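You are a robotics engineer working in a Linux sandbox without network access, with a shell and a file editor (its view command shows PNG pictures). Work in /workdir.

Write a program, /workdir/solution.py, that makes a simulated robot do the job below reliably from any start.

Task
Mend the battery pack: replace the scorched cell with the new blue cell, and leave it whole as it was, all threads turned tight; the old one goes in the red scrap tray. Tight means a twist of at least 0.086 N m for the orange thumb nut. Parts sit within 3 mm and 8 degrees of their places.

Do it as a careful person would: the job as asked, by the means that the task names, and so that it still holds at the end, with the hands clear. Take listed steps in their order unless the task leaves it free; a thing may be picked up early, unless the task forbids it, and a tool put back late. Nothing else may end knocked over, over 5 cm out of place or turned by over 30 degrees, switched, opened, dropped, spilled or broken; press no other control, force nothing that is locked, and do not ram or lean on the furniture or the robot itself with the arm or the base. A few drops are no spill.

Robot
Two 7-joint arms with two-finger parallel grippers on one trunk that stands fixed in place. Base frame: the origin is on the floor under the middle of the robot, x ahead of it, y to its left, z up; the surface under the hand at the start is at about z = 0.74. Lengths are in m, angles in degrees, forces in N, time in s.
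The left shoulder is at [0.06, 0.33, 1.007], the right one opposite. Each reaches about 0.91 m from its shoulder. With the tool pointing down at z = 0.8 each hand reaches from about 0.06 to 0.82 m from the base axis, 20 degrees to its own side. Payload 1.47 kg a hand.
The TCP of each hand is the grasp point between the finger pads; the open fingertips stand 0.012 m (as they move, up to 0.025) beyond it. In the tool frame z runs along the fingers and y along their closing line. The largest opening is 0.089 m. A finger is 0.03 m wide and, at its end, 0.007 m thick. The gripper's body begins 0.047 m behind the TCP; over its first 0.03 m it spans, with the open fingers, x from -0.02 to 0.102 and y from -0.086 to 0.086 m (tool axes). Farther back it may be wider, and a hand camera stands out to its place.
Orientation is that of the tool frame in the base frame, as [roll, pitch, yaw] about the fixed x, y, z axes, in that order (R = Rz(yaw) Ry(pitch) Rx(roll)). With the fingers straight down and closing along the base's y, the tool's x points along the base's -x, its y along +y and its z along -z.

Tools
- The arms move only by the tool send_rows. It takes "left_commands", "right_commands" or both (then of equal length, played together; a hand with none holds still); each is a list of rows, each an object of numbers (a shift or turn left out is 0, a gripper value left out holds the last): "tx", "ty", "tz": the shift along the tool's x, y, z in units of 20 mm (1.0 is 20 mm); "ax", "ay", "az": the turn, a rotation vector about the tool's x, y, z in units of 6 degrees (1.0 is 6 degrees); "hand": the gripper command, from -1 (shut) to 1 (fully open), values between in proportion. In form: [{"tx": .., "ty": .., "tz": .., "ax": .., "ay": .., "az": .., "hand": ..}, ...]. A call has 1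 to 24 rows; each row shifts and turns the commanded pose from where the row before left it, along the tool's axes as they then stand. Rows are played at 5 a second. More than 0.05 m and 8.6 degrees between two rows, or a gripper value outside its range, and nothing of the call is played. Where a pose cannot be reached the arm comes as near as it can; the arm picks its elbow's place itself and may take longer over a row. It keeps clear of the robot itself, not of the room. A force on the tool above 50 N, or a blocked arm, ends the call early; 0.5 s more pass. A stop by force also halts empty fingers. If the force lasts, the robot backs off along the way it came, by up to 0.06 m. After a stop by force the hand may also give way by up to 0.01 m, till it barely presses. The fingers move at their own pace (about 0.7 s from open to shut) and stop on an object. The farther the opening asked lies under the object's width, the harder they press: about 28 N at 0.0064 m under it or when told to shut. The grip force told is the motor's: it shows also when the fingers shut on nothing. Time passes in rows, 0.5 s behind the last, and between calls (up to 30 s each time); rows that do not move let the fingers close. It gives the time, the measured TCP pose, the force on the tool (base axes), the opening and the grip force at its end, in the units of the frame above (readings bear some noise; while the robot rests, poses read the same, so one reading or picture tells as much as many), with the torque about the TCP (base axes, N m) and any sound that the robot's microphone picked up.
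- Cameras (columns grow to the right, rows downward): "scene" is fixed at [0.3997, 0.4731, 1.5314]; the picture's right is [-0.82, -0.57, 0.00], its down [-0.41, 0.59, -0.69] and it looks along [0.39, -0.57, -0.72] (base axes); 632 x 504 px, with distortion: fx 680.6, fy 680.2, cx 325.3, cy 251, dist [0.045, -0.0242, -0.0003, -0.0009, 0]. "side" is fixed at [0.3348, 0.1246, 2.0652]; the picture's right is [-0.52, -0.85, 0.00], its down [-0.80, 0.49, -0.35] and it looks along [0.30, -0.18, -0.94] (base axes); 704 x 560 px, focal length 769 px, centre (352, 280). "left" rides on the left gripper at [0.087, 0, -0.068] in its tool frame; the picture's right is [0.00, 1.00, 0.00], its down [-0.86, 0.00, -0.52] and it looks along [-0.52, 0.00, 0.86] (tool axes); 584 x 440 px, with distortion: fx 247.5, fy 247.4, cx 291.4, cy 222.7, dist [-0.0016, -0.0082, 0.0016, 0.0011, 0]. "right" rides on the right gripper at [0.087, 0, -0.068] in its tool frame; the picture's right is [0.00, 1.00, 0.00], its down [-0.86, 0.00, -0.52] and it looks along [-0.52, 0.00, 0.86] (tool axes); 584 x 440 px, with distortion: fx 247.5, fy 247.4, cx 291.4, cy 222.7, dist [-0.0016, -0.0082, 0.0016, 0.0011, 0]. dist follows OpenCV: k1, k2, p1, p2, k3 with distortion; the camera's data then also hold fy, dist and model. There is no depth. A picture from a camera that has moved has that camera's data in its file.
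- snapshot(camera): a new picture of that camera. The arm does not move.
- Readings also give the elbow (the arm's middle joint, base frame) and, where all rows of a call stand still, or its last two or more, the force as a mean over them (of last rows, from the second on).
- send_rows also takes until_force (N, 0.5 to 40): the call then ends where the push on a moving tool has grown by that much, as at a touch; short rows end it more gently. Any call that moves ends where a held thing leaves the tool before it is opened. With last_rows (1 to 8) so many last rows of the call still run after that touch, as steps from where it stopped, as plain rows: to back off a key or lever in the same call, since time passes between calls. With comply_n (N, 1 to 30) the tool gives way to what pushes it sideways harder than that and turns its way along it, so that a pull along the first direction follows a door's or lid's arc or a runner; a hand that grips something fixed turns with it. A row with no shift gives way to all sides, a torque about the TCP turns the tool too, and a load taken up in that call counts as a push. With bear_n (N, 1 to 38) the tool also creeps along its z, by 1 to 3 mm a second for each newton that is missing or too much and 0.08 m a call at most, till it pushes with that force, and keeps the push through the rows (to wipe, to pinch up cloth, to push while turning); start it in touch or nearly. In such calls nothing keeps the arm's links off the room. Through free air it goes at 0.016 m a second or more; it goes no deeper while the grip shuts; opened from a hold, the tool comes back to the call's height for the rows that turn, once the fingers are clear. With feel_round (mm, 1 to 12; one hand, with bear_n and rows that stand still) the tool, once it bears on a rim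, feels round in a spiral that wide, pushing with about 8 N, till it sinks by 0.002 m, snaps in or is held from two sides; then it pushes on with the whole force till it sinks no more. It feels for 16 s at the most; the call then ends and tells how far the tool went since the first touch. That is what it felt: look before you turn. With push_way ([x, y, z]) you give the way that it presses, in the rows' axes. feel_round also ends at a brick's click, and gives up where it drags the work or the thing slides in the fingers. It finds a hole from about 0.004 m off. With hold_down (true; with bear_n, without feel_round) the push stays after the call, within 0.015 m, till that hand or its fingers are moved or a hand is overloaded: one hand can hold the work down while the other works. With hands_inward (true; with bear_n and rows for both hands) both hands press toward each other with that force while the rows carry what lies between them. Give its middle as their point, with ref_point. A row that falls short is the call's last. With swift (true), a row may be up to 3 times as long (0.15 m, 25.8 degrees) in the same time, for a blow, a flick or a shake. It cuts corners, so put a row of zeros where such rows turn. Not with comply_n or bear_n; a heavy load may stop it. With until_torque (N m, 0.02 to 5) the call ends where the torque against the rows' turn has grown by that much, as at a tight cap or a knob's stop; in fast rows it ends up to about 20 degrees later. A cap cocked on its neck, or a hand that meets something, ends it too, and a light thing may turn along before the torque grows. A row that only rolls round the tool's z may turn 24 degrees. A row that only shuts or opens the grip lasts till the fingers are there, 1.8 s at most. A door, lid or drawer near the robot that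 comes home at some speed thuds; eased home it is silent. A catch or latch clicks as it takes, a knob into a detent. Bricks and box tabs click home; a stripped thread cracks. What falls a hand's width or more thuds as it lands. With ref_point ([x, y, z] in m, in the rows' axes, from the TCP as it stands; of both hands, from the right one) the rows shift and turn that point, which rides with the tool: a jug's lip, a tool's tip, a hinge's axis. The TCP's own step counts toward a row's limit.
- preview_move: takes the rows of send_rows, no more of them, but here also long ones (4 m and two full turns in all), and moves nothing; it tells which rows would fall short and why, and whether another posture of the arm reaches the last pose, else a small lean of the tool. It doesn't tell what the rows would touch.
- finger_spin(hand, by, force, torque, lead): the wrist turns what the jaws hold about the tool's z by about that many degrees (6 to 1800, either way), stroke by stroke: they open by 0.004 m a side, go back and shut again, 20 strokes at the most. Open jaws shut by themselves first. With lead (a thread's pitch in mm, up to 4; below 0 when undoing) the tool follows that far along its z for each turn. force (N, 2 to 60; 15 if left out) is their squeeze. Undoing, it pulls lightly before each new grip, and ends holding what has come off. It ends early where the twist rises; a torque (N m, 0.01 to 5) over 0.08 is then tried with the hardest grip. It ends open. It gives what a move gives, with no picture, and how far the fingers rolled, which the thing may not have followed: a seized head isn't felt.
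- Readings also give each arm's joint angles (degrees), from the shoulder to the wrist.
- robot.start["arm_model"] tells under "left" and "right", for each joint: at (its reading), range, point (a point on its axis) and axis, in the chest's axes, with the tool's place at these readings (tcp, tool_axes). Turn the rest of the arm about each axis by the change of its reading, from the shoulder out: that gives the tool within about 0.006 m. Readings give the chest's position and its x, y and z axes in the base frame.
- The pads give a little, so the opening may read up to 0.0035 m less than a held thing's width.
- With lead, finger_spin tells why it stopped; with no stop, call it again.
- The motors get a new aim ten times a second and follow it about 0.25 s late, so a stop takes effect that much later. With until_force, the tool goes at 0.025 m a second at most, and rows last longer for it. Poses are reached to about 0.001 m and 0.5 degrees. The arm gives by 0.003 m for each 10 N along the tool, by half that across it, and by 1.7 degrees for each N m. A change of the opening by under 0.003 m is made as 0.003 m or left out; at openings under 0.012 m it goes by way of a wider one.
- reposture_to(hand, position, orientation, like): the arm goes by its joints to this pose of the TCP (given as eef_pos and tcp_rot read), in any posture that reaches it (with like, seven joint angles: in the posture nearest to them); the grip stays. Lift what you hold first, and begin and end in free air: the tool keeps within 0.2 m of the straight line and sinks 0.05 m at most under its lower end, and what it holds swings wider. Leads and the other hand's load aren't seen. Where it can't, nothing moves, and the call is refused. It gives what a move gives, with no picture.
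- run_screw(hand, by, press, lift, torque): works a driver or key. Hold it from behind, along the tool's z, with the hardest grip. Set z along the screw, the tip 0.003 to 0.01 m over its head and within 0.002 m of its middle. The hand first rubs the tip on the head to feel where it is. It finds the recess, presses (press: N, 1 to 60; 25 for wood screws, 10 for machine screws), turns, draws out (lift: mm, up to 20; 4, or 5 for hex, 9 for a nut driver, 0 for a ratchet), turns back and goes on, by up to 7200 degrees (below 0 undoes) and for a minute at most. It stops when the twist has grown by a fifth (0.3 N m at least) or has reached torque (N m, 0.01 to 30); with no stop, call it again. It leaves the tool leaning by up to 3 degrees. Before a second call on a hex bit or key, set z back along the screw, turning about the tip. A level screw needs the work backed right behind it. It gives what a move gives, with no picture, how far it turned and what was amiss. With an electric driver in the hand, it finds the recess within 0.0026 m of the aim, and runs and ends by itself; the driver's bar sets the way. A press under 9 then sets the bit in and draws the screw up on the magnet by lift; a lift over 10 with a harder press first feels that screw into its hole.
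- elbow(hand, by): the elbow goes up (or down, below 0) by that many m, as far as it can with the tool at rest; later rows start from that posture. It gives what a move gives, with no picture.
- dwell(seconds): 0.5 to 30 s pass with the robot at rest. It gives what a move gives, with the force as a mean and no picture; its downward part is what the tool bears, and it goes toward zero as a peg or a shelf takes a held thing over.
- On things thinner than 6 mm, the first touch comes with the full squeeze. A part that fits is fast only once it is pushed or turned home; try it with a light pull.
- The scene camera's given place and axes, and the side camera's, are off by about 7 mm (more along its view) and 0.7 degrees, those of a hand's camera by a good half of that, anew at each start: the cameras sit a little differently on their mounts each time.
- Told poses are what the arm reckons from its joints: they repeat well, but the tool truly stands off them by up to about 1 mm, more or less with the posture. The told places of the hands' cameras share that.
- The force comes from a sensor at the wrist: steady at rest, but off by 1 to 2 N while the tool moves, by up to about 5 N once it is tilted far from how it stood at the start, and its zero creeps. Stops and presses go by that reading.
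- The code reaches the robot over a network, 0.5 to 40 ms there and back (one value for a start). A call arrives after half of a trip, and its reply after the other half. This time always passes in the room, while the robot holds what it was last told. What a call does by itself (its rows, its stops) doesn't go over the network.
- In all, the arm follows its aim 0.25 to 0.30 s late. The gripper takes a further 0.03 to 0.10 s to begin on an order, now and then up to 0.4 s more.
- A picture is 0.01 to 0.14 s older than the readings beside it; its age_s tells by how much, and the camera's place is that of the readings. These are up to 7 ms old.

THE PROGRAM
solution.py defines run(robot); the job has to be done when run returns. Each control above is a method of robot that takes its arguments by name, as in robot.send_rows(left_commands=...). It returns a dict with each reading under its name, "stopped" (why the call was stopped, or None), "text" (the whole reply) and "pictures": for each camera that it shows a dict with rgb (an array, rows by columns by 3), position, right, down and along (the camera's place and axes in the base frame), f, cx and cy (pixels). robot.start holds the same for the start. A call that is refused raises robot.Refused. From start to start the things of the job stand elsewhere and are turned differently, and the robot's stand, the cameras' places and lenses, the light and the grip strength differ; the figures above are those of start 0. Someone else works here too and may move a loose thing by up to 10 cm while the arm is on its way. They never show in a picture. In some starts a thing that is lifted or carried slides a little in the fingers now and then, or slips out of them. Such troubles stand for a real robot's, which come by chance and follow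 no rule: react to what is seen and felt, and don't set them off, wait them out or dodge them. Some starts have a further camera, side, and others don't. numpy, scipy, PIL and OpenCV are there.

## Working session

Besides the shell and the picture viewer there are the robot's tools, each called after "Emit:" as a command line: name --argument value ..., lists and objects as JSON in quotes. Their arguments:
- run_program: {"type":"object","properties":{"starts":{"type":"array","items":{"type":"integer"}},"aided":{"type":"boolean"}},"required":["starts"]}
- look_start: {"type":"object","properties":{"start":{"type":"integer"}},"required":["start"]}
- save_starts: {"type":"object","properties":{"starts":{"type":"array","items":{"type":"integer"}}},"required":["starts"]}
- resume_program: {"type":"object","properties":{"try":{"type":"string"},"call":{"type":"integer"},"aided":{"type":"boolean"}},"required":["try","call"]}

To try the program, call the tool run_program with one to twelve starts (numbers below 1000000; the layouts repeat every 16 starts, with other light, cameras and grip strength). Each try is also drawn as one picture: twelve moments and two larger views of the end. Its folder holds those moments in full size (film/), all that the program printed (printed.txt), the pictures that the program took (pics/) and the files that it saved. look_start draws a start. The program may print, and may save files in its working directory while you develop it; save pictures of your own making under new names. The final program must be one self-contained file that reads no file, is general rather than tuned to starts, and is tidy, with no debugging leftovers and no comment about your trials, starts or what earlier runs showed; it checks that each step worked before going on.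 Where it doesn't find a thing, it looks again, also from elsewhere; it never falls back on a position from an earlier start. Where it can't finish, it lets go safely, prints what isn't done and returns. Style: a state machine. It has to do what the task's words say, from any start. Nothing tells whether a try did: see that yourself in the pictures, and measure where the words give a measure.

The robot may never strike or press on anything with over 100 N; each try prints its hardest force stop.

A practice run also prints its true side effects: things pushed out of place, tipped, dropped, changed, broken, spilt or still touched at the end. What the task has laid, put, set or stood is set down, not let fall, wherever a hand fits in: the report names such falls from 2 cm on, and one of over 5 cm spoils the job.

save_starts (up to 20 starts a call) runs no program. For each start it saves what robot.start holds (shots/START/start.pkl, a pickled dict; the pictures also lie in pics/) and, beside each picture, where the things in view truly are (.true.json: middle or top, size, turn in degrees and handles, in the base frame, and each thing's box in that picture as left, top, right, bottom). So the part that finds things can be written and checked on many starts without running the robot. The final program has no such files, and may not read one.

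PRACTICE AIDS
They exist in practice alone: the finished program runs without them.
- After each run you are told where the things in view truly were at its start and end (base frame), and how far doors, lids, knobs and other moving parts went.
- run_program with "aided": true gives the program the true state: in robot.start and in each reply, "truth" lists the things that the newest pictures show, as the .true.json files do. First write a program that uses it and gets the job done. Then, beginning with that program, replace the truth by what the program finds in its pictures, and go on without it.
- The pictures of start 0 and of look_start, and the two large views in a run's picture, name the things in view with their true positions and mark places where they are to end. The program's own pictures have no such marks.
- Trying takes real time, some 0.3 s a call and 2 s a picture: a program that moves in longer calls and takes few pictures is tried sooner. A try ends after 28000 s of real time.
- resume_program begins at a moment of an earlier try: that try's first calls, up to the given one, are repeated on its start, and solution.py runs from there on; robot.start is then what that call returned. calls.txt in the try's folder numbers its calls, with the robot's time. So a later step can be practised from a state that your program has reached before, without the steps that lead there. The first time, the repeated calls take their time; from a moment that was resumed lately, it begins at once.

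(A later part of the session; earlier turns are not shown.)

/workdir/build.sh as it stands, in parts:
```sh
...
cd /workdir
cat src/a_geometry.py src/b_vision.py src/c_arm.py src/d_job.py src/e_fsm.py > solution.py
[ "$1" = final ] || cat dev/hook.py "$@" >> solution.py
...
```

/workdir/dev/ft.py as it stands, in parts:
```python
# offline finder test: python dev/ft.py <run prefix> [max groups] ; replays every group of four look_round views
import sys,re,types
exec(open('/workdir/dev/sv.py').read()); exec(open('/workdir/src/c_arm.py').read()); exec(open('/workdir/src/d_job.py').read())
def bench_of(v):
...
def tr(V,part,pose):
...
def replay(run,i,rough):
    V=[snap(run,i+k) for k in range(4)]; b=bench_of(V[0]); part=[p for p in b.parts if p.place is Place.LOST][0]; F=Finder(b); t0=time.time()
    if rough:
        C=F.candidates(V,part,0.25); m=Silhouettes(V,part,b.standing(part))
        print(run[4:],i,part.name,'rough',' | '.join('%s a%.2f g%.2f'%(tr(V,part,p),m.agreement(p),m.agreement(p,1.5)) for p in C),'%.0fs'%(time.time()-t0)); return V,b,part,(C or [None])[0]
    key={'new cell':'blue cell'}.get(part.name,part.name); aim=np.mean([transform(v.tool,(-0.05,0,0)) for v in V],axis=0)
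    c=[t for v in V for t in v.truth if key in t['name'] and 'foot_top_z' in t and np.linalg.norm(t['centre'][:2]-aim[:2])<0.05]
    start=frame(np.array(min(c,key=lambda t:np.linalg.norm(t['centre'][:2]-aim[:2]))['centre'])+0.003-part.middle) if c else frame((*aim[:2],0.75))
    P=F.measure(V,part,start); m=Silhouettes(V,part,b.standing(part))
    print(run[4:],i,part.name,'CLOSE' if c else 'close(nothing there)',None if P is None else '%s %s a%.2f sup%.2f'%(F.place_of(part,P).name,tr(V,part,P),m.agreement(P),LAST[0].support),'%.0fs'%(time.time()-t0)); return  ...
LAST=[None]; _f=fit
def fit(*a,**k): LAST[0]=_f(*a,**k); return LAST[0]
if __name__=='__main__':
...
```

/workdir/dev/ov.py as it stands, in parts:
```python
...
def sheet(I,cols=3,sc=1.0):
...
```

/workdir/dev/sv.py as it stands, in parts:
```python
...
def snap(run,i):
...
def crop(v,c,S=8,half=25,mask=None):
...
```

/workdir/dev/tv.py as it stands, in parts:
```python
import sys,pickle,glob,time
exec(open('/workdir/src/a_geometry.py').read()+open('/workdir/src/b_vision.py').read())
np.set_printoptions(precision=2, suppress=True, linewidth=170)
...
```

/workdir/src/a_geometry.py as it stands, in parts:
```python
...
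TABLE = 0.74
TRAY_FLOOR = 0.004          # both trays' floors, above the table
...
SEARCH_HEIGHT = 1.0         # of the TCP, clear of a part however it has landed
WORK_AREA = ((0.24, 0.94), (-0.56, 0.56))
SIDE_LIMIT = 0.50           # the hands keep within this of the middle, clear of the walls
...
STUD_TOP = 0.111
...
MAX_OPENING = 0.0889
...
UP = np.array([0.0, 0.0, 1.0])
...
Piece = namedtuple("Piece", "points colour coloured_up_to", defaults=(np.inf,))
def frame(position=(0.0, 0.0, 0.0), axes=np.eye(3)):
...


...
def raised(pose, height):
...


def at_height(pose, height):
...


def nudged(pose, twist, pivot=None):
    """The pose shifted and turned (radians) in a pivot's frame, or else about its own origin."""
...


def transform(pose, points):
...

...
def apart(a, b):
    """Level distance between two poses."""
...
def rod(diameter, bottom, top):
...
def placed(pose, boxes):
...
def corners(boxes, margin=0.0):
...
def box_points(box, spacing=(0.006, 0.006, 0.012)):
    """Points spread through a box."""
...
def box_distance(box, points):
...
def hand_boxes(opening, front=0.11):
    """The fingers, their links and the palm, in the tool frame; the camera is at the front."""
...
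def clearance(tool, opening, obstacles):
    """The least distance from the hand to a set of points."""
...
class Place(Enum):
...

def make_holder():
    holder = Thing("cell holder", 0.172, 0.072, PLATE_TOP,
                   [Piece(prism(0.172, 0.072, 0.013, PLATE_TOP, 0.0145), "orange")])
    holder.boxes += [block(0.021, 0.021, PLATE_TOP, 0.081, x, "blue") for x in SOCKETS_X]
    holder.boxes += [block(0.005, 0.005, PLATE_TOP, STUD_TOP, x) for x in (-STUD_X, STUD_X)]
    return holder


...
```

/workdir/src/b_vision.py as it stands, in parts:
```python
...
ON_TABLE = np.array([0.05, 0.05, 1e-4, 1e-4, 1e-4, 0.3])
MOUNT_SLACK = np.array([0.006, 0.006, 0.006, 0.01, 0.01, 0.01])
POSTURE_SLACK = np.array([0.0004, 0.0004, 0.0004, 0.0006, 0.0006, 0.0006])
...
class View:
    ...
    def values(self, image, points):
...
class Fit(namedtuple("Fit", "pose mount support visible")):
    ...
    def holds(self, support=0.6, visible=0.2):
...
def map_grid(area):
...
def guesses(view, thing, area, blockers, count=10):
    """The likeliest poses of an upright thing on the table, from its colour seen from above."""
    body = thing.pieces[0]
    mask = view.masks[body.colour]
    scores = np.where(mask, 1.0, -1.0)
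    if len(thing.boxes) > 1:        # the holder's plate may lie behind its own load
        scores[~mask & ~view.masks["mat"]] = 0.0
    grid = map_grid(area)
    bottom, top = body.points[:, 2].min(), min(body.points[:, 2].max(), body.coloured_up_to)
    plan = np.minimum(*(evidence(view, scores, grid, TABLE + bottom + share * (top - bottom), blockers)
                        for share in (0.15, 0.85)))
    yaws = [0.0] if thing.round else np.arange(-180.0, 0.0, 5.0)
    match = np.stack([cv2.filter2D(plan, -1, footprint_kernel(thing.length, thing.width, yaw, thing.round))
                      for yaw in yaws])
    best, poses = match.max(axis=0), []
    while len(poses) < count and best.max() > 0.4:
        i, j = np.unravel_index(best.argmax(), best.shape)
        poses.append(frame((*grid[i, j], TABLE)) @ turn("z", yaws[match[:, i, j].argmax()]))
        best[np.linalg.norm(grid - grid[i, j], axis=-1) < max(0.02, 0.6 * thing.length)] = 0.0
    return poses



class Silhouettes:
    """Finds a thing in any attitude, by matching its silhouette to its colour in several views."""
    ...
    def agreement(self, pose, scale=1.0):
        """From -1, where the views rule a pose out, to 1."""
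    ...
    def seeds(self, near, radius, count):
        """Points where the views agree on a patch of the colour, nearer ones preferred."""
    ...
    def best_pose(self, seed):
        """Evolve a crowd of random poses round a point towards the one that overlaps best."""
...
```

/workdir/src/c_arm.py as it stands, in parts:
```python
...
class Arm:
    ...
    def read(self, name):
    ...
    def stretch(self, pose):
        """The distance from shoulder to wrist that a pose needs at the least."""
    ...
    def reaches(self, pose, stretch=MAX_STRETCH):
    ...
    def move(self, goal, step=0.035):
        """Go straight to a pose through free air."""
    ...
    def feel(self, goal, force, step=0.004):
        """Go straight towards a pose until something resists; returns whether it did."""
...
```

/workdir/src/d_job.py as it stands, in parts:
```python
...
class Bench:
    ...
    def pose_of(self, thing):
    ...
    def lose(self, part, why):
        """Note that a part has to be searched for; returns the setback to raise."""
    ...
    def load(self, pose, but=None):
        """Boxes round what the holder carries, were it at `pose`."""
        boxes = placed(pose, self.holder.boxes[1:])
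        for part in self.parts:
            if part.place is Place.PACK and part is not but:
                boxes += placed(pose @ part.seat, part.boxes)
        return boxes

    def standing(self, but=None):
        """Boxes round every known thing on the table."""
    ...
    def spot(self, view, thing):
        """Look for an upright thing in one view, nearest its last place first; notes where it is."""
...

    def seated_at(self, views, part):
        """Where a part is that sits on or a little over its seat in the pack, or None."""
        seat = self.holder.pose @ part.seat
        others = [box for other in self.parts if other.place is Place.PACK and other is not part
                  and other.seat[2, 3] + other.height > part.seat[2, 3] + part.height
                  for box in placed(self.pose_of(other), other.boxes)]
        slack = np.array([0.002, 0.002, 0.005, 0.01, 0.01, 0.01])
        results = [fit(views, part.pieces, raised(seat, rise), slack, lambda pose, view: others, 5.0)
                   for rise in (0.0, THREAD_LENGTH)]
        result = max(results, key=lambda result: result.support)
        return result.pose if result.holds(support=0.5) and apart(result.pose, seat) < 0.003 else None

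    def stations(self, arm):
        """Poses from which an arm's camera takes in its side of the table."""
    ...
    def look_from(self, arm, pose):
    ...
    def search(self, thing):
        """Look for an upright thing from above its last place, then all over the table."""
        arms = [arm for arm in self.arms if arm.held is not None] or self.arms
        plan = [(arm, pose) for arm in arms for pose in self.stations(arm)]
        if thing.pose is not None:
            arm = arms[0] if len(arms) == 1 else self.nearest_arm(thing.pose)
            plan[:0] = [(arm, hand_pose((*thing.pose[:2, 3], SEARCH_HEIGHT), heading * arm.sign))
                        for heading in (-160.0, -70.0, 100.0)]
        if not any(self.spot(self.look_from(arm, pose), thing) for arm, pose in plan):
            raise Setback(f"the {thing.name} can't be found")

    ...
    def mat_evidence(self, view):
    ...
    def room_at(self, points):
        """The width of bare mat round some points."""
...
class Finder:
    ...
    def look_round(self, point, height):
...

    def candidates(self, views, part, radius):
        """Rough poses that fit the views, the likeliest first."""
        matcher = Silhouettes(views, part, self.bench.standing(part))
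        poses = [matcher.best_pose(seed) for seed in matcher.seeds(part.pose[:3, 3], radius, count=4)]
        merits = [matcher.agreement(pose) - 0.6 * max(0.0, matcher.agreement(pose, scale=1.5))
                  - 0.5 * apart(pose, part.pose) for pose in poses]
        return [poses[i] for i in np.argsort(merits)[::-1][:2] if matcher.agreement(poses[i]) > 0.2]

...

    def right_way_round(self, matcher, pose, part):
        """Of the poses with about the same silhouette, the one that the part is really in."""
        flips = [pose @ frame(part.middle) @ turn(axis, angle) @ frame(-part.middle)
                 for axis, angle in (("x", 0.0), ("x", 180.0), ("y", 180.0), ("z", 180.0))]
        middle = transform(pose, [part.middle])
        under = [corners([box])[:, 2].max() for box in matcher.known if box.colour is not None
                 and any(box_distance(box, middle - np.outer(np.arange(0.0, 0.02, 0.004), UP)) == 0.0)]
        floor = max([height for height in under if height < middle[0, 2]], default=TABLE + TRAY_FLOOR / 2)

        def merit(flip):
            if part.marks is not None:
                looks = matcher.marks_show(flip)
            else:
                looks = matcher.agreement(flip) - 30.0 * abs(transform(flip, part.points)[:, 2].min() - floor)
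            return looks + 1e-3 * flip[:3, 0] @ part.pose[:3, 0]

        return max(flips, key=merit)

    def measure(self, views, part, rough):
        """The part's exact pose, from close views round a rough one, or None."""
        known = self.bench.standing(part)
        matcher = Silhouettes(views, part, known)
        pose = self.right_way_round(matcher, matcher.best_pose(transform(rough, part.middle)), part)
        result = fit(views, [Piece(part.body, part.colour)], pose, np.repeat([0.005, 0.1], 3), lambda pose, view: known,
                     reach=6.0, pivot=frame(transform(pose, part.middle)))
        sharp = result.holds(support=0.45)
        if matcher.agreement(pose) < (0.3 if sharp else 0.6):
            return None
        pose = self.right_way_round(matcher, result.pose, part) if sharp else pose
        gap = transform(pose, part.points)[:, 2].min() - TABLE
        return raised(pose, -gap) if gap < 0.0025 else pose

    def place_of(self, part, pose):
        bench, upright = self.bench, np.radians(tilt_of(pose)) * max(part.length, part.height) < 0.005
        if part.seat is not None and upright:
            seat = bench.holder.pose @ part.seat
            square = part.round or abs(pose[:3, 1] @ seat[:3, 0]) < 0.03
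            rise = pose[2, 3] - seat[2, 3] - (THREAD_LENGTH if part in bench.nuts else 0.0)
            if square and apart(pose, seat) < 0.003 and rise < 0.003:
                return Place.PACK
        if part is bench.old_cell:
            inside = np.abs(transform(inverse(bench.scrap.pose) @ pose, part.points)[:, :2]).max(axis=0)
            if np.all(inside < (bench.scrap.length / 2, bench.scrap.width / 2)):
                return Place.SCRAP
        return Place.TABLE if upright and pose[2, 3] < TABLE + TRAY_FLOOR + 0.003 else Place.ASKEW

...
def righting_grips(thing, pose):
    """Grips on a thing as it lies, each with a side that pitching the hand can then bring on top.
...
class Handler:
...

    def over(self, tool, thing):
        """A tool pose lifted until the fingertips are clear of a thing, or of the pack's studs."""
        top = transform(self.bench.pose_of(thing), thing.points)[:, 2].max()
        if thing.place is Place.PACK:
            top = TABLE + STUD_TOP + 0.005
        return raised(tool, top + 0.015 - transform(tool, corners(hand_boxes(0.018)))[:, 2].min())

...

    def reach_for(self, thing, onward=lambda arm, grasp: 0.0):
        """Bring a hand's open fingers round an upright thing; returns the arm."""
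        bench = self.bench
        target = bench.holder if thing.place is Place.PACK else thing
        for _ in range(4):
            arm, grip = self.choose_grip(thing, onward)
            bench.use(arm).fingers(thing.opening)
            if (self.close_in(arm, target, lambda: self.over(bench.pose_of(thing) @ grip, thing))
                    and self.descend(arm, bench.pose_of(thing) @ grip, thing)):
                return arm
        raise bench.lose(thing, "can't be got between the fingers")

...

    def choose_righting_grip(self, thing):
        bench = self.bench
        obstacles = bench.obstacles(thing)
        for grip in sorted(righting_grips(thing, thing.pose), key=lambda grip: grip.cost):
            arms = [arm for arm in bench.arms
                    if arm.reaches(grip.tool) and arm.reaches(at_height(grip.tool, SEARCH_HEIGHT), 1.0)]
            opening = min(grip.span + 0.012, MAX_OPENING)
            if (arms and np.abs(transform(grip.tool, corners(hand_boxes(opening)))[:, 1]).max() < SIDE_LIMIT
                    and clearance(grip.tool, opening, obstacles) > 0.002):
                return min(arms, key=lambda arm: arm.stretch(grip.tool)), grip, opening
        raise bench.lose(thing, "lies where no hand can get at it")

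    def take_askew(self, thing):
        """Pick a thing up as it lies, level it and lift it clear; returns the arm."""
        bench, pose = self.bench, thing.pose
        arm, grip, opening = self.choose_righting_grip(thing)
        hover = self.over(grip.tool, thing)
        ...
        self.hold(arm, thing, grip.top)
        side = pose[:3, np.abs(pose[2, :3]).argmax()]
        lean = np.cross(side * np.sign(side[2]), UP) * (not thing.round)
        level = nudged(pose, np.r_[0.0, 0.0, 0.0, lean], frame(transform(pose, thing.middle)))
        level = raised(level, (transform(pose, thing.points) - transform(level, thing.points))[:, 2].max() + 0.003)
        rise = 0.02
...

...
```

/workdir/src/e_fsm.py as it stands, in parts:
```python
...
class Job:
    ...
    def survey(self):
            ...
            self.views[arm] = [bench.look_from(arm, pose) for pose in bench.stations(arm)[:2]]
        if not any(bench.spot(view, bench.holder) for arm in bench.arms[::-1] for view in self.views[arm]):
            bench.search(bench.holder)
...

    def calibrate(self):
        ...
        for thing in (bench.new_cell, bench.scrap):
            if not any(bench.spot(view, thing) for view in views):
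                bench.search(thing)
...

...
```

```bash
cd /workdir; cp -r src tmp/src_ctx5 && python - <<'E'
import re
p='src/d_job.py'; s=open(p).read()

old=s[s.index("    def candidates(self, views, part, radius):"):s.index("    def right_way_round")]
new='''    def supported(self, part, pose):
        """Whether a pose has the part resting on the table or on a known thing."""
        points = box_points(placed(pose, part.boxes)[0])
        return (points[:, 2].min() < TABLE + 0.018
                or min(box_distance(box, points).min() for box in self.bench.standing(part)) < 0.008)

    def candidates(self, views, part, radius):
        """Rough poses that fit the views, the likeliest first."""
        matcher = Silhouettes(views, part, self.bench.standing(part))
        poses = [matcher.best_pose(seed) for seed in matcher.seeds(part.pose[:3, 3], radius, count=4)]
        poses = [pose for pose in poses if matcher.agreement(pose) > 0.2 and self.supported(part, pose)]
        return sorted(poses, key=lambda pose: 0.5 * apart(pose, part.pose) - matcher.agreement(pose)
                      + 0.6 * max(0.0, matcher.agreement(pose, scale=1.5)))[:2]

    def rough_poses(self, part):
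        bench = self.bench
        views = self.look_round(transform(part.pose, part.middle), SEARCH_HEIGHT)
        if apart(part.pose, bench.holder.pose) < 0.2:
            bench.spot_in(views, bench.holder)
            if part.seat is not None and bench.seated_at(views, part) is not None:
                yield bench.holder.pose @ part.seat
        yield from self.candidates(views, part, radius=0.25)
        views += [bench.look_from(arm, pose) for arm in bench.arms for pose in bench.stations(arm)]
        yield from self.candidates(views, part, radius=1.0)

'''
s=s.replace(old,new)

old=s[s.index("    def measure(self, views, part, rough):"):s.index("    def place_of")]
new='''    def measure(self, views, part, rough):
        """The part's exact pose, from close views round a rough one, or None.

        Lying flat is likelier than leaning, so it wins where the views allow both."""
        known = self.bench.standing(part)
        matcher = Silhouettes(views, part, known)
        loose = self.right_way_round(matcher, matcher.best_pose(transform(rough, part.middle)), part)
        level = levelled(part, loose)
        gap = transform(level, part.points)[:, 2].min() - TABLE
        trials = [(start, ANYHOW, 0.0) for start in (rough, loose, level)]
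        trials += [(raised(level, floor - gap), ON_TABLE, 0.08) for floor in (0.0, TRAY_FLOOR) if gap < 0.012]
        choices = [(0.8 * matcher.agreement(loose) + 0.3, loose)]
        for start, slack, bonus in trials:
            result = fit(views, outlines(part, start), start, slack, lambda pose, view: known,
                         reach=6.0, pivot=frame(transform(start, part.middle)))
            choices.append((0.5 * matcher.agreement(result.pose) + result.support + bonus, result.pose))
        merit, pose = max(choices, key=lambda choice: choice[0])
        if merit < 0.75 or not self.supported(part, pose):
            return None
        return self.right_way_round(matcher, pose, part)

'''
s=s.replace(old,new)

s=s.replace('''    def seated_at(self, views, part):''','''    def spot_in(self, views, thing):
        return any(self.spot(view, thing) for view in views)

    def seated_at(self, views, part):''')
s=s.replace('''        if not any(self.spot(self.look_from(arm, pose), thing) for arm, pose in plan):''','''        if not self.spot_in((self.look_from(arm, pose) for arm, pose in plan), thing):''')

old=s[s.index("        side = pose[:3, np.abs(pose[2, :3]).argmax()]"):s.index("        level = raised(level, (transform")]
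s=s.replace(old,'''        level = pose if thing.round else levelled(thing, pose)
''')

old=s[s.index("    def over(self, tool, thing):"):s.index("    def reach_for(")]
new='''    def over(self, tool, thing, gap=0.015):
        """A tool pose drawn back along the fingers' plane until their tips are clear of a thing,
        or of the pack's studs."""
        top = transform(self.bench.pose_of(thing), thing.points)[:, 2].max()
        if thing.place is Place.PACK:
            top = TABLE + STUD_TOP + 0.005
        way = UP - tool[2, 1] * tool[:3, 1]
        return frame(way / way[2] * (top + gap - transform(tool, corners(hand_boxes(0.018)))[:, 2].min())) @ tool

    def descend(self, arm, tool, thing):
        """Lower the open fingers round a thing; returns whether they got there."""
        arm.move(self.over(tool, thing, gap=0.007))
        arm.feel(tool, force=4.0)
        if arm.pose[2, 3] - tool[2, 3] > 0.002:
            arm.move(self.over(tool, thing), step=0.01)
            return False
        return True

'''
s=s.replace(old,new)

old=s[s.index("    def choose_righting_grip"):s.index("    def take_askew")]
new='''    def choose_righting_grip(self, thing):
        bench = self.bench
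        obstacles = bench.obstacles(thing)
        for grip in sorted(righting_grips(thing, thing.pose), key=lambda grip: grip.cost):
            arms = [arm for arm in bench.arms
                    if arm.reaches(grip.tool) and arm.reaches(at_height(grip.tool, SEARCH_HEIGHT), 1.0)]
            opening = min(grip.span + 0.012, MAX_OPENING)
            if not arms or np.abs(transform(grip.tool, corners(hand_boxes(opening)))[:, 1]).max() > SIDE_LIMIT:
                continue
            way = self.over(grip.tool, thing) - grip.tool
            if all(clearance(grip.tool + share * way, opening, obstacles) > 0.002 for share in (0.0, 0.3, 0.6, 1.0)):
                return min(arms, key=lambda arm: arm.stretch(grip.tool)), grip, opening
        raise bench.lose(thing, "lies where no hand can get at it")

'''
s=s.replace(old,new)
open(p,'w').write(s)

p='src/a_geometry.py'; s=open(p).read()
s=s.replace('''def make_holder():''','''def upper_side(thing, pose):
    """The direction, in a thing's own frame, of the side that it turns up most."""
    up = pose[2, :3]
    if thing.round and abs(up[2]) < 0.7:
        return np.r_[up[:2], 0.0] / np.linalg.norm(up[:2])
    axis = 2 if thing.round else np.abs(up).argmax()
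    return np.eye(3)[axis] * np.sign(up[axis])


def levelled(thing, pose):
    """The pose turned about the thing's middle until its upper side is level."""
    lean = Rotation.align_vectors([UP], [pose[:3, :3] @ upper_side(thing, pose)])[0]
    return nudged(pose, np.r_[0.0, 0.0, 0.0, lean.as_rotvec()], frame(transform(pose, thing.middle)))


def outlines(thing, pose):
    """The pieces whose outlines show, however a thing lies."""
    if thing.round:
        return [Piece(thing.body, thing.colour)]
    upper = (thing.body - thing.middle) @ upper_side(thing, pose) > 0.0
    return [Piece(thing.body[upper], thing.colour), Piece(thing.body, None)]


def make_holder():''')
open(p,'w').write(s)

p='src/b_vision.py'; s=open(p).read()
s=s.replace('''MOUNT_SLACK =''','''ANYHOW = np.array([0.005, 0.005, 0.005, 0.1, 0.1, 0.1])
MOUNT_SLACK =''').replace("    return poses\n\n\n\nclass","    return poses\n\n\nclass")
open(p,'w').write(s)

p='src/e_fsm.py'; s=open(p).read()
s=s.replace('''        if not any(bench.spot(view, bench.holder) for arm in bench.arms[::-1] for view in self.views[arm]):''','''        if not bench.spot_in([view for arm in bench.arms[::-1] for view in self.views[arm]], bench.holder):''')
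s=s.replace('''            if not any(bench.spot(view, thing) for view in views):''','''            if not bench.spot_in(views, thing):''')
open(p,'w').write(s)

p='dev/ft.py'; s=open(p).read()
s=s.replace("""        C=F.candidates(V,part,0.25); m=""","""        if part.seat is not None and b.seated_at(V,part) is not None: print('   SEAT shows')
        C=F.candidates(V,part,0.25); m=""")
s=s.replace("""    P=F.measure(V,part,start); m=""","""    if part.seat is not None and apart(start@frame(part.middle),b.holder.pose@part.seat)<0.004 and b.seated_at(V,part) is not None: start=b.holder.pose@part.seat
    ALL.clear(); P=F.measure(V,part,start); m=""")
s=s.replace("""'%s %s a%.2f sup%.2f'%(F.place_of(part,P).name,tr(V,part,P),m.agreement(P),LAST[0].support)""","""'%s %s a%.2f'%(F.place_of(part,P).name,tr(V,part,P),m.agreement(P)),' '.join('%.2f/%.2f'%(r.support,m.agreement(r.pose)) for r in ALL)""")
s=s.replace("""LAST=[None]; _f=fit
def fit(*a,**k): LAST[0]=_f(*a,**k); return LAST[0]""","""ALL=[]; _f=fit
def fit(*a,**k): ALL.append(_f(*a,**k)); return ALL[-1]""")
open(p,'w').write(s)
E
(python dev/ft.py 028 99 c > tmp/c28.txt 2>&1 &) ; python dev/ft.py 027 99 c > tmp/c27.txt 2>&1; sleep 20; cat tmp/c28.txt tmp/c27.txt | sed -E 's/ +/ /g'
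```

```text
start17 35 cover CLOSE ASKEW err [-0.2 -0.2 0.5] tilt 90/90 a0.96 0.13/0.45 0.93/0.96 0.94/0.96 0.94/0.96 0.93/0.93 13s
start17 44 cover CLOSE TABLE err [ 0.1 -0.1 -0.1] tilt 0/0 a0.96 0.09/0.31 0.86/0.96 0.86/0.96 0.86/0.96 0.85/0.91 10s
start17 55 contact board CLOSE TABLE err [-0.3 0.4 0.1] tilt 0/0 a0.87 0.08/-0.52 0.88/0.87 0.89/0.87 0.86/0.87 0.85/0.84 9s
start17 64 contact board CLOSE TABLE err [-0.4 -0.3 0. ] tilt 0/0 a0.82 0.11/-0.55 0.90/0.82 0.90/0.82 0.88/0.82 0.88/0.80 9s
start17 73 contact board CLOSE TABLE err [-0.3 -0.5 3.6] tilt 0/0 a0.82 0.08/-0.63 0.85/0.84 0.83/0.84 0.85/0.84 0.86/0.82 8s
start17 82 contact board CLOSE TABLE err [-0.6 -0.2 0. ] tilt 0/0 a0.82 0.09/-0.42 0.89/0.82 0.90/0.82 0.88/0.82 0.85/0.78 11s
start17 91 contact board CLOSE TABLE err [ 0.3 -0. 0. ] tilt 0/0 a0.85 0.08/-0.45 0.85/0.85 0.85/0.85 0.86/0.85 0.82/0.81 7s
start17 100 contact board CLOSE TABLE err [ 0.3 -0. 0. ] tilt 0/0 a0.84 0.10/-0.45 0.86/0.84 0.86/0.84 0.84/0.84 0.81/0.82 9s
start17 109 contact board CLOSE TABLE err [0.3 0.3 0.1] tilt 0/0 a0.88 0.09/-0.43 0.87/0.88 0.89/0.88 0.87/0.88 0.88/0.85 10s
start21 35 cover CLOSE ASKEW err [ 0.4 -0.9 0.7] tilt 78/78 a0.96 0.09/0.34 0.95/0.96 0.48/0.97 10s
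start21 44 cover CLOSE ASKEW err [-0.1 -0.3 0.4] tilt 77/77 a0.96 0.07/0.45 0.87/0.95 0.87/0.95 8s
start21 53 cover CLOSE ASKEW err [0.3 0.4 0.4] tilt 76/76 a0.96 0.08/0.44 0.88/0.96 0.85/0.96 10s
start21 62 cover CLOSE ASKEW err [ 0.5 -0.3 0.2] tilt 76/76 a0.94 0.09/0.41 0.86/0.95 0.86/0.95 7s
start21 71 cover CLOSE ASKEW err [13.9 -7.2 6. ] tilt 92/75 a0.93 0.07/0.52 0.24/0.92 0.29/0.94 9s
start21 80 cover CLOSE ASKEW err [12.1 -8. 9.3] tilt 92/75 a0.90 0.09/0.49 0.27/0.93 0.18/0.92 8s
start21 89 cover CLOSE ASKEW err [ 0.1 -0.3 0.3] tilt 75/75 a0.96 0.10/0.49 0.92/0.96 0.87/0.97 9s
start22 35 cover CLOSE PACK err [ 0.5 -0.1 -0.2] tilt 0/0 a0.97 0.96/0.97 0.16/0.90 0.96/0.97 10s
start22 52 contact board CLOSE TABLE err [ 0. -0. 0.1] tilt 0/0 a0.85 0.08/-0.20 0.83/0.86 0.84/0.86 0.84/0.85 0.83/0.85 12s
start22 68 scorched cell close(nothing there) None 0.00/-0.95 0.00/-0.19 0.00/-0.27 0.00/-0.42 0.02/-0.44 9s
start17 24 thumb nut CLOSE TABLE err [-0.2 0. -0.3] tilt 0/0 a0.86 0.84/0.87 0.84/0.87 0.81/0.87 0.84/0.86 0.61/0.80 11s
start17 34 thumb nut close(nothing there) None 0.23/-0.02 0.17/0.02 0.20/-0.03 7s
start17 38 thumb nut close(nothing there) None 0.71/0.02 0.24/-0.03 0.26/-0.03 9s
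start17 50 thumb nut close(nothing there) None 0.00/-1.00 0.00/-0.04 0.00/-0.04 0.00/-0.04 0.00/-0.05 7s
start17 54 thumb nut close(nothing there) None 0.00/-1.00 0.00/-0.32 0.00/-0.34 8s
start17 62 thumb nut close(nothing there) None 0.20/-0.03 0.00/0.10 0.00/0.10 0.00/0.10 0.00/0.09 6s
start17 66 thumb nut close(nothing there) ASKEW err [154.7 -28.2 12.8] tilt 179/0 a0.01 0.83/0.01 0.00/0.11 0.00/0.11 8s
start17 78 thumb nut close(nothing there) None 0.00/-1.00 0.00/-1.00 0.00/-1.00 0.00/-1.00 0.00/-1.00 7s
start17 82 thumb nut close(nothing there) None 0.00/-0.99 0.00/-0.04 0.00/-0.04 0.00/-0.03 0.00/-0.04 7s
start17 90 thumb nut close(nothing there) None 0.28/-0.03 0.57/0.02 0.70/0.02 9s
start17 94 thumb nut close(nothing there) None 0.71/0.00 0.00/0.12 0.00/0.12 6s
start17 102 thumb nut close(nothing there) None 0.00/-1.00 0.00/-1.00 0.00/-1.00 0.00/-1.00 0.00/-1.00 7s
start17 106 thumb nut close(nothing there) None 0.00/-1.00 0.00/-1.00 0.00/-1.00 0.00/-1.00 0.00/-1.00 7s
start17 118 thumb nut close(nothing there) None 0.00/-1.00 0.00/-0.35 0.00/-0.35 7s
start17 122 thumb nut close(nothing there) None 0.00/-1.00 0.00/-1.00 0.00/-1.00 0.00/-1.00 0.00/-1.00 8s
start17 130 thumb nut close(nothing there) None 0.00/-1.00 0.00/-0.95 0.00/-0.95 0.00/-1.00 0.00/-0.99 9s
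start17 134 thumb nut close(nothing there) None 0.00/-0.99 0.00/0.01 0.00/-0.01 0.00/-0.02 0.00/-0.04 8s
start17 146 thumb nut close(nothing there) None 0.00/-1.00 0.00/-0.07 0.00/-0.07 0.00/-0.07 0.00/-0.17 8s
start17 150 thumb nut close(nothing there) None 0.00/-1.00 0.00/-0.91 0.00/-0.92 0.00/-0.99 0.00/-0.98 6s
start17 158 thumb nut close(nothing there) None 0.00/-1.00 0.00/-1.00 0.00/-1.00 0.00/-1.00 0.00/-1.00 9s
start17 162 thumb nut close(nothing there) None 0.00/-1.00 0.00/-1.00 0.00/-1.00 0.00/-1.00 0.00/-1.00 8s
start17 174 thumb nut close(nothing there) None 0.00/-1.00 0.00/-0.04 0.00/-0.04 0.00/-0.04 0.00/-0.06 10s
start17 178 thumb nut close(nothing there) None 0.00/-1.00 0.00/-0.96 0.00/-0.96 0.00/-1.00 0.00/-1.00 5s
start17 186 thumb nut close(nothing there) None 0.00/-1.00 0.00/-0.82 0.00/-0.83 0.00/-0.93 0.00/-0.92 3s
start17 190 thumb nut close(nothing there) None 0.00/-1.00 0.00/-0.01 0.00/-0.03 0.00/-0.04 0.00/-0.06 3s
start17 202 thumb nut close(nothing there) None 0.00/-1.00 0.00/-0.11 0.00/-0.10 0.00/-0.08 0.00/-0.09 3s
start17 206 thumb nut close(nothing there) None 0.00/-1.00 0.00/-1.00 0.00/-1.00 0.00/-1.00 0.00/-1.00 3s
start17 214 thumb nut close(nothing there) None 0.00/-1.00 0.00/-0.36 0.00/-0.38 3s
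start17 218 thumb nut close(nothing there) None 0.00/-0.99 0.00/0.00 0.00/-0.01 0.00/-0.01 0.00/-0.02 3s
start17 230 thumb nut close(nothing there) None 0.00/-1.00 0.00/-1.00 0.00/-1.00 0.00/-1.00 0.00/-1.00 3s
start17 234 thumb nut close(nothing there) None 0.00/-1.00 0.00/-0.01 0.00/-0.02 0.00/-0.02 0.00/-0.03 3s
start17 242 thumb nut close(nothing there) None 0.00/-1.00 0.00/-1.00 0.00/-1.00 0.00/-1.00 0.00/-1.00 3s
start17 246 thumb nut close(nothing there) None 0.00/-1.00 0.00/-1.00 0.00/-1.00 0.00/-1.00 0.00/-1.00 3s
start17 258 thumb nut close(nothing there) None 0.00/-1.00 0.00/-0.08 0.00/-0.08 0.00/-0.08 0.00/-0.08 3s
start17 262 thumb nut close(nothing there) None 0.00/-1.00 0.00/-1.00 0.00/-1.00 0.00/-1.00 0.00/-1.00 3s
start17 270 thumb nut close(nothing there) None 0.00/-1.00 0.00/-0.27 0.00/-0.32 0.00/-0.19 0.00/-0.17 4s
start17 274 thumb nut close(nothing there) None 0.00/-1.00 0.00/-1.00 0.00/-1.00 0.00/-1.00 0.00/-1.00 4s
start17 286 thumb nut close(nothing there) None 0.00/-1.00 0.00/-0.06 0.00/-0.05 0.00/-0.05 0.00/-0.05 4s
start17 290 thumb nut close(nothing there) None 0.00/-1.00 0.00/-0.93 0.00/-0.93 0.00/-0.99 0.00/-0.99 4s
start17 298 thumb nut close(nothing there) None 0.00/-1.00 0.00/-0.96 0.00/-0.96 0.00/-1.00 0.00/-1.00 4s
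start17 302 thumb nut close(nothing there) None 0.00/-0.99 0.00/0.00 0.00/-0.01 0.00/-0.12 0.00/-0.16 3s
start17 314 thumb nut close(nothing there) None 0.00/-1.00 0.00/-0.08 0.00/-0.08 0.00/-0.09 0.00/-0.08 4s
start17 318 thumb nut close(nothing there) None 0.00/-1.00 0.00/-0.15 0.00/-0.16 0.00/-0.15 0.00/-0.14 4s
start17 326 thumb nut close(nothing there) None 0.00/-1.00 0.00/-1.00 0.00/-1.00 0.00/-1.00 0.00/-1.00 4s
start17 330 thumb nut close(nothing there) None 0.00/-1.00 0.00/-0.06 0.00/-0.06 0.00/-0.06 0.00/-0.08 3s
start17 342 thumb nut close(nothing there) None 0.00/-1.00 0.00/-0.12 0.00/-0.13 0.00/-0.13 0.00/-0.12 3s
start17 346 thumb nut close(nothing there) None 0.00/-1.00 0.00/-0.06 0.00/-0.05 0.00/-0.05 0.00/-0.07 3s
start17 354 thumb nut close(nothing there) None 0.00/-1.00 0.00/-1.00 0.00/-1.00 0.00/-1.00 0.00/-1.00 3s
start17 358 thumb nut close(nothing there) None 0.00/-1.00 0.00/-1.00 0.00/-1.00 0.00/-1.00 0.00/-1.00 4s
start17 370 thumb nut close(nothing there) None 0.00/-1.00 0.00/-0.07 0.00/-0.08 0.00/-0.10 0.00/-0.08 3s
start17 374 thumb nut close(nothing there) None 0.00/-1.00 0.00/-0.32 0.00/-0.31 0.00/-0.29 0.00/-0.17 3s
start17 382 thumb nut close(nothing there) None 0.00/-1.00 0.00/-1.00 0.00/-1.00 0.00/-1.00 0.00/-1.00 3s
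start17 386 thumb nut close(nothing there) None 0.00/-1.00 0.00/-1.00 0.00/-1.00 0.00/-1.00 0.00/-1.00 3s
start17 398 thumb nut close(nothing there) None 0.00/-1.00 0.00/-1.00 0.00/-1.00 0.00/-1.00 0.00/-1.00 3s
start17 402 thumb nut close(nothing there) None 0.00/-1.00 0.00/-1.00 0.00/-1.00 0.00/-1.00 0.00/-1.00 3s
start17 410 thumb nut close(nothing there) None 0.00/-1.00 0.00/-0.98 0.00/-0.98 0.00/-1.00 0.00/-1.00 3s
start17 414 thumb nut close(nothing there) None 0.00/-1.00 0.00/-1.00 0.00/-1.00 0.00/-1.00 0.00/-1.00 3s
start17 426 thumb nut close(nothing there) None 0.00/-1.00 0.00/-0.04 0.00/-0.04 0.00/-0.04 0.00/-0.05 3s
start17 430 thumb nut close(nothing there) None 0.00/-1.00 0.00/-1.00 0.00/-1.00 0.00/-1.00 0.00/-1.00 3s
start22 24 thumb nut CLOSE ASKEW err [-0.3 0.1 1. ] tilt 85/90 a0.86 0.40/0.88 0.86/0.86 0.83/0.86 0.77/0.86 0.73/0.80 4s
start22 28 thumb nut close(nothing there) None 0.21/-0.01 0.00/0.07 0.00/0.07 0.00/0.07 0.00/0.06 3s
start22 40 thumb nut CLOSE ASKEW err [-0.2 -0. 1.1] tilt 85/90 a0.85 0.40/0.86 0.89/0.85 0.77/0.86 0.80/0.85 0.75/0.79 3s
start22 44 thumb nut CLOSE None 0.00/-0.00 0.00/0.02 0.00/0.02 3s
start22 52 thumb nut close(nothing there) None 0.00/-0.00 0.00/0.04 0.00/0.03 0.00/0.04 0.00/0.04 3s
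start22 56 thumb nut CLOSE ASKEW err [-0. -0.2 -0. ] tilt 90/90 a0.86 0.37/0.86 0.86/0.86 0.89/0.86 0.86/0.86 0.71/0.76 3s
start22 67 thumb nut CLOSE ASKEW err [ 0.2 -0.7 1.8] tilt 177/180 a0.83 0.80/0.84 0.80/0.81 0.87/0.83 0.67/0.80 0.80/0.80 4s
start22 76 thumb nut CLOSE ASKEW err [ 0.2 -0.5 3.4] tilt 180/180 a0.81 0.80/0.85 0.87/0.83 0.80/0.84 0.63/0.80 0.83/0.81 4s
start22 87 thumb nut CLOSE ASKEW err [ 0.2 -0.4 -0. ] tilt 90/90 a0.82 0.37/0.86 0.87/0.83 0.89/0.83 0.83/0.82 0.70/0.78 3s
start22 91 thumb nut CLOSE None 0.00/-0.00 0.00/0.00 0.00/0.00 3s
start22 103 thumb nut CLOSE ASKEW err [ 0.3 0. -0. ] tilt 90/90 a0.82 0.40/0.86 0.77/0.82 0.87/0.83 0.87/0.82 0.77/0.76 4s
start22 107 thumb nut close(nothing there) None 0.00/-0.83 0.00/0.06 0.00/0.03 0.00/-0.09 0.00/-0.12 4s
start22 115 thumb nut CLOSE ASKEW err [ 0.4 -0.4 0. ] tilt 90/90 a0.84 0.35/0.87 0.83/0.85 0.87/0.85 0.83/0.84 0.73/0.81 4s
start22 119 thumb nut CLOSE None 0.00/-0.00 0.00/0.00 0.00/0.00 3s
start22 131 thumb nut CLOSE ASKEW err [ 0.2 -0.4 -0. ] tilt 90/90 a0.84 0.40/0.86 0.83/0.86 0.87/0.86 0.87/0.85 0.70/0.78 3s
start22 135 thumb nut close(nothing there) None 0.00/-0.80 0.00/0.04 0.00/0.00 0.00/-0.04 0.00/-0.00 4s
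start22 143 thumb nut CLOSE ASKEW err [ 0.7 -0. -0. ] tilt 90/90 a0.80 0.37/0.84 0.90/0.82 0.87/0.82 0.87/0.81 0.75/0.76 3s
start22 147 thumb nut CLOSE None 0.00/-0.00 0.00/-0.00 0.00/-0.00 3s
start22 159 thumb nut CLOSE ASKEW err [ 0.4 -0.2 -0. ] tilt 90/90 a0.83 0.40/0.87 0.87/0.84 0.90/0.84 0.87/0.83 0.73/0.79 4s
start22 163 thumb nut close(nothing there) None 0.00/-0.51 0.00/0.05 0.00/0.02 0.00/-0.10 0.00/-0.14 3s
start22 171 thumb nut CLOSE ASKEW err [ 0.4 -0. 0. ] tilt 90/90 a0.84 0.40/0.85 0.90/0.86 0.90/0.86 0.93/0.84 0.73/0.80 3s
start22 175 thumb nut CLOSE None 0.00/-0.00 0.00/0.00 0.00/0.00 3s
start22 187 thumb nut CLOSE ASKEW err [ 0.3 -0. -0. ] tilt 90/90 a0.82 0.40/0.86 0.83/0.83 0.90/0.83 0.87/0.82 0.70/0.76 4s
start22 191 thumb nut close(nothing there) None 0.00/-0.57 0.00/0.01 0.00/-0.03 0.00/-0.07 0.00/-0.04 4s
start22 199 thumb nut CLOSE ASKEW err [ 0.5 -0.3 -0. ] tilt 90/90 a0.80 0.40/0.85 0.87/0.81 0.83/0.81 0.86/0.80 0.79/0.75 3s
start22 203 thumb nut CLOSE None 0.00/-0.00 0.00/0.00 0.00/0.00 3s
start22 215 thumb nut CLOSE ASKEW err [ 0.4 -0.4 -0. ] tilt 90/90 a0.82 0.40/0.85 0.87/0.83 0.83/0.83 0.83/0.82 0.70/0.77 4s
start22 219 thumb nut close(nothing there) None 0.00/-0.81 0.00/-0.00 0.00/0.01 0.00/-0.03 0.00/-0.06 4s
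start22 227 thumb nut CLOSE ASKEW err [ 0.4 0.1 -0. ] tilt 90/90 a0.81 0.37/0.84 0.86/0.82 0.87/0.82 0.87/0.81 0.63/0.76 4s
start22 231 thumb nut CLOSE None 0.00/-0.00 0.00/0.00 0.00/0.00 3s
start22 243 thumb nut CLOSE ASKEW err [ 0.3 -0.1 -0. ] tilt 90/90 a0.84 0.40/0.87 0.86/0.85 0.90/0.85 0.87/0.84 0.77/0.78 3s
start22 247 thumb nut close(nothing there) None 0.00/-0.78 0.00/-0.01 0.00/-0.05 0.00/-0.09 0.00/-0.06 4s
start22 255 thumb nut CLOSE ASKEW err [ 0.4 -0.7 -0. ] tilt 90/90 a0.83 0.37/0.86 0.83/0.84 0.90/0.84 0.86/0.82 0.80/0.80 3s
start22 259 thumb nut CLOSE None 0.00/-0.00 0.00/0.00 0.00/0.00 3s
start22 271 thumb nut CLOSE ASKEW err [ 0.5 -0. -0. ] tilt 90/90 a0.82 0.40/0.85 0.83/0.84 0.87/0.84 0.83/0.82 0.73/0.80 3s
start22 275 thumb nut close(nothing there) None 0.00/-0.55 0.00/-0.01 0.00/-0.03 0.00/-0.04 0.00/-0.03 3s
start22 283 thumb nut CLOSE ASKEW err [ 0.2 -0.2 -0. ] tilt 90/90 a0.84 0.40/0.87 0.83/0.85 0.80/0.85 0.87/0.84 0.70/0.79 3s
start22 292 thumb nut CLOSE ASKEW err [ 0.1 0.1 -0. ] tilt 90/90 a0.82 0.40/0.86 0.83/0.83 0.83/0.83 0.87/0.83 0.77/0.78 3s
start22 296 thumb nut CLOSE None 0.00/-0.00 0.00/0.00 0.00/0.00 3s
start22 304 thumb nut CLOSE ASKEW err [ 0.1 0.1 -0. ] tilt 90/90 a0.83 0.40/0.87 0.83/0.84 0.83/0.84 0.87/0.83 0.71/0.79 3s
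start22 308 thumb nut CLOSE None 0.00/-0.00 0.00/-0.00 0.00/-0.00 3s
start22 320 thumb nut CLOSE ASKEW err [0.1 0.2 3.9] tilt 90/90 a0.74 0.37/0.83 0.87/0.80 0.83/0.80 0.80/0.79 0.83/0.74 3s
start22 324 thumb nut close(nothing there) None 0.00/-0.77 0.00/0.04 0.00/0.03 0.00/-0.02 0.00/-0.07 3s
start22 332 thumb nut CLOSE ASKEW err [ 0.3 0.2 -0. ] tilt 90/90 a0.83 0.37/0.86 0.83/0.85 0.87/0.84 0.86/0.83 0.73/0.79 3s
start22 336 thumb nut CLOSE None 0.00/-0.00 0.00/0.00 0.00/0.00 3s
start22 348 thumb nut CLOSE ASKEW err [ 0.2 0.1 -0. ] tilt 90/90 a0.83 0.43/0.87 0.83/0.84 0.87/0.83 0.93/0.82 0.80/0.77 3s
start22 352 thumb nut close(nothing there) None 0.00/-0.82 0.00/0.03 0.00/0.03 0.00/-0.05 0.00/-0.09 3s
start22 360 thumb nut CLOSE ASKEW err [ 0.3 0.1 -0. ] tilt 90/90 a0.83 0.40/0.85 0.86/0.83 0.87/0.83 0.80/0.83 0.73/0.76 3s
start22 364 thumb nut CLOSE None 0.00/-0.00 0.00/0.00 0.00/0.00 3s
start22 376 thumb nut CLOSE ASKEW err [ 0.2 0.2 -0. ] tilt 90/90 a0.80 0.42/0.83 0.87/0.81 0.96/0.81 0.89/0.80 0.71/0.74 3s
start22 380 thumb nut close(nothing there) None 0.00/-0.52 0.00/0.03 0.00/-0.04 0.00/-0.03 0.00/-0.03 3s
```

```bash
cd /workdir; python - <<'E'
p='src/d_job.py'; s=open(p).read()
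old=s[s.index("    def measure(self, views, part, rough):"):s.index("    def place_of")]
new='''    def measure(self, views, part, rough):
        """The part's exact pose, from close views round a rough one, or None."""
        known = self.bench.standing(part)
        matcher = Silhouettes(views, part, known)

        def fitted(start, slack=ANYHOW, reach=6.0):
            result = fit(views, outlines(part, start), start, slack, lambda pose, view: known, reach,
                         pivot=frame(transform(start, part.middle)))
            return result._replace(support=result.support * (matcher.agreement(result.pose) > 0.3))

        best = fitted(rough)
        for reach in (6.0, 12.0, 20.0):
            loose = self.right_way_round(matcher, matcher.best_pose(transform(rough, part.middle)), part)
            best = max(best, fitted(loose, reach=reach), fitted(levelled(part, loose), reach=reach),
                       key=lambda result: result.support)
            if best.holds(support=0.65) or matcher.agreement(loose) < 0.3:
                break
        if not best.holds(support=0.45):
            return loose if matcher.agreement(loose) > 0.6 and self.supported(part, loose) else None
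        level = levelled(part, best.pose)
        gap = transform(level, part.points)[:, 2].min() - TABLE
        in_tray = gap > TRAY_FLOOR / 2 and self.bench.room_at(transform(level, [part.middle])) == 0.0
        flat = fitted(raised(level, TRAY_FLOOR * in_tray - gap), ON_TABLE)
        if gap < 2 * TRAY_FLOOR and flat.support > best.support - 0.1:
            best = flat
        return self.right_way_round(matcher, best.pose, part) if self.supported(part, best.pose) else None

'''
s=s.replace(old,new)
open(p,'w').write(s)
p='dev/ft.py'; s=open(p).read()
s=s.replace("    return b\n","    b.grid=map_grid(WORK_AREA); b.bare=b.mat_evidence(v)>0.5; b.bare=cv2.morphologyEx(b.bare.astype(np.uint8),cv2.MORPH_CLOSE,np.ones((15,15),np.uint8))>0\n    return b\n",1)
s=s.replace("' '.join('%.2f/%.2f'%(r.support,m.agreement(r.pose)) for r in ALL)","' '.join('%d'%(100*r.support) for r in ALL)")
open(p,'w').write(s)
E
(python dev/ft.py 028_start21 99 c > tmp/c28.txt 2>&1; python dev/ft.py 028_start22 99 >> tmp/c28.txt 2>&1 ) & (python dev/ft.py 028_start17 8 c > tmp/c27.txt 2>&1;  python dev/ft.py 027_start22 16 c >> tmp/c27.txt 2>&1); wait; cat tmp/c28.txt tmp/c27.txt | sed -E 's/ +/ /g' | grep -v "nothing there) None"
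```

```text
start21 35 cover CLOSE ASKEW err [ 0.4 -0.9 0.7] tilt 78/78 a0.96 9 94 94 49 12s
start21 44 cover CLOSE ASKEW err [-0.1 -0.3 0.4] tilt 77/77 a0.94 6 87 87 58 10s
start21 53 cover CLOSE ASKEW err [0.3 0.4 0.4] tilt 76/76 a0.96 7 36 37 90 90 61 13s
start21 62 cover CLOSE ASKEW err [ 0.5 -0.4 0.3] tilt 76/76 a0.93 8 84 42 59 9s
start21 71 cover CLOSE ASKEW err [ 0. -0.5 0.4] tilt 75/75 a0.96 6 23 17 21 60 95 95 58 18s
start21 80 cover CLOSE ASKEW err [ 0. -0.4 0.4] tilt 75/75 a0.96 9 26 16 34 60 92 93 59 16s
start21 89 cover CLOSE ASKEW err [ 0.1 -0.3 0.3] tilt 75/75 a0.95 10 91 91 56 11s
 SEAT shows
start22 31 cover rough err [-4.8 3.8 3.3] tilt 128/0 a0.70 g-0.05 | err [-2.7 2.4 -2.4] tilt 113/0 a0.68 g-0.08 15s
start22 35 cover CLOSE PACK err [ 0.5 -0.1 -0.2] tilt 0/0 a0.98 96 95 96 31 10s
start22 48 contact board rough err [2.1 1. 2.2] tilt 162/0 a0.81 g0.06 | err [2.2 0.6 1.2] tilt 170/0 a0.80 g0.07 10s
start22 52 contact board CLOSE TABLE err [ 0. -0. 0.1] tilt 0/0 a0.84 8 82 82 85 4s
start22 64 scorched cell rough err [ -7.9 -14.1 12.2] tilt 102/0 a0.23 g0.09 | err [ -6.8 -11.8 12.7] tilt 92/0 a0.24 g0.08 8s
start17 35 cover CLOSE ASKEW err [-0.2 -0.2 0.5] tilt 90/90 a0.96 13 93 94 93 9s
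start17 44 cover CLOSE TABLE err [ 0.1 -0.1 -0.1] tilt 0/0 a0.96 9 85 85 86 12s
start17 55 contact board CLOSE TABLE err [-0.3 0.4 0.1] tilt 0/0 a0.87 8 87 88 86 7s
start17 64 contact board CLOSE TABLE err [-0.3 -0.3 0. ] tilt 0/0 a0.82 11 89 90 88 10s
start22 24 thumb nut CLOSE ASKEW err [-0. 0. 1.1] tilt 95/90 a0.86 40 80 89 75 11s
start22 40 thumb nut CLOSE ASKEW err [-0.2 -0.3 -0. ] tilt 90/90 a0.86 40 83 85 78 7s
start22 44 thumb nut CLOSE None 0 0 0 8s
start22 56 thumb nut CLOSE ASKEW err [-0. -0.2 -0. ] tilt 90/90 a0.87 36 89 82 89 7s
start22 67 thumb nut CLOSE ASKEW err [ 0.1 -0.7 1.8] tilt 178/180 a0.83 80 80 80 48 8s
start22 76 thumb nut CLOSE ASKEW err [ 0.1 -0.4 2.1] tilt 177/180 a0.85 80 83 80 70 7s
start22 87 thumb nut CLOSE ASKEW err [ 0.3 -0.3 -0. ] tilt 90/90 a0.83 36 83 83 85 9s
start22 91 thumb nut CLOSE None 0 0 0 9s
start22 103 thumb nut CLOSE ASKEW err [ 0.3 0. -0. ] tilt 90/90 a0.81 40 82 85 86 6s
```

```bash
cd /workdir; cat > tmp/a.py <<'E'
import sys; sys.argv=['x']
exec(open('/workdir/dev/ft.py').read().split("if __name__=='__main__':\n    n=")[0])
I=[];J=[]
V=[snap('028_start22',i) for i in (64,65,66,67,68,70)]
b=bench_of(V[0]); seat=b.holder.pose@b.old_cell.seat
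for v in V:
    I.append(crop(v,transform(seat,(0,0,0.035)),S=4 if len(I)<4 else 2,half=60 if len(I)<4 else 120,mask='brown'))
    pts=transform(seat,np.vstack([rod(0.01,z,z) for z in (0.064,0.055,0.045)]))
    print(np.median([v.values(v.image[...,k],pts) for k in range(3)],axis=1), v.values(v.patches['brown'],pts).mean(), v.values(v.patches['warm'],pts).mean())
sheet(I,3)
ALL.clear(); print(b.seated_at(V[:4],b.old_cell), [(r.support,r.visible) for r in ALL])
E
python tmp/a.py
```

```text
[83.1  65.64 50.55] 1.0 1.0
[76.21 59.25 45.5 ] 0.9138455 0.9036391
[108.9   91.84  79.72] 1.0 1.0
[117.11 107.14  96.48] 0.69906276 0.8586358
[58.21 43.35 34.21] 1.0 1.0
[56.92 63.99 53.09] 0.85013837 0.8435872
None [(np.float64(0.4666666666666667), np.float64(1.0)), (np.float64(0.4), np.float64(1.0))]
```

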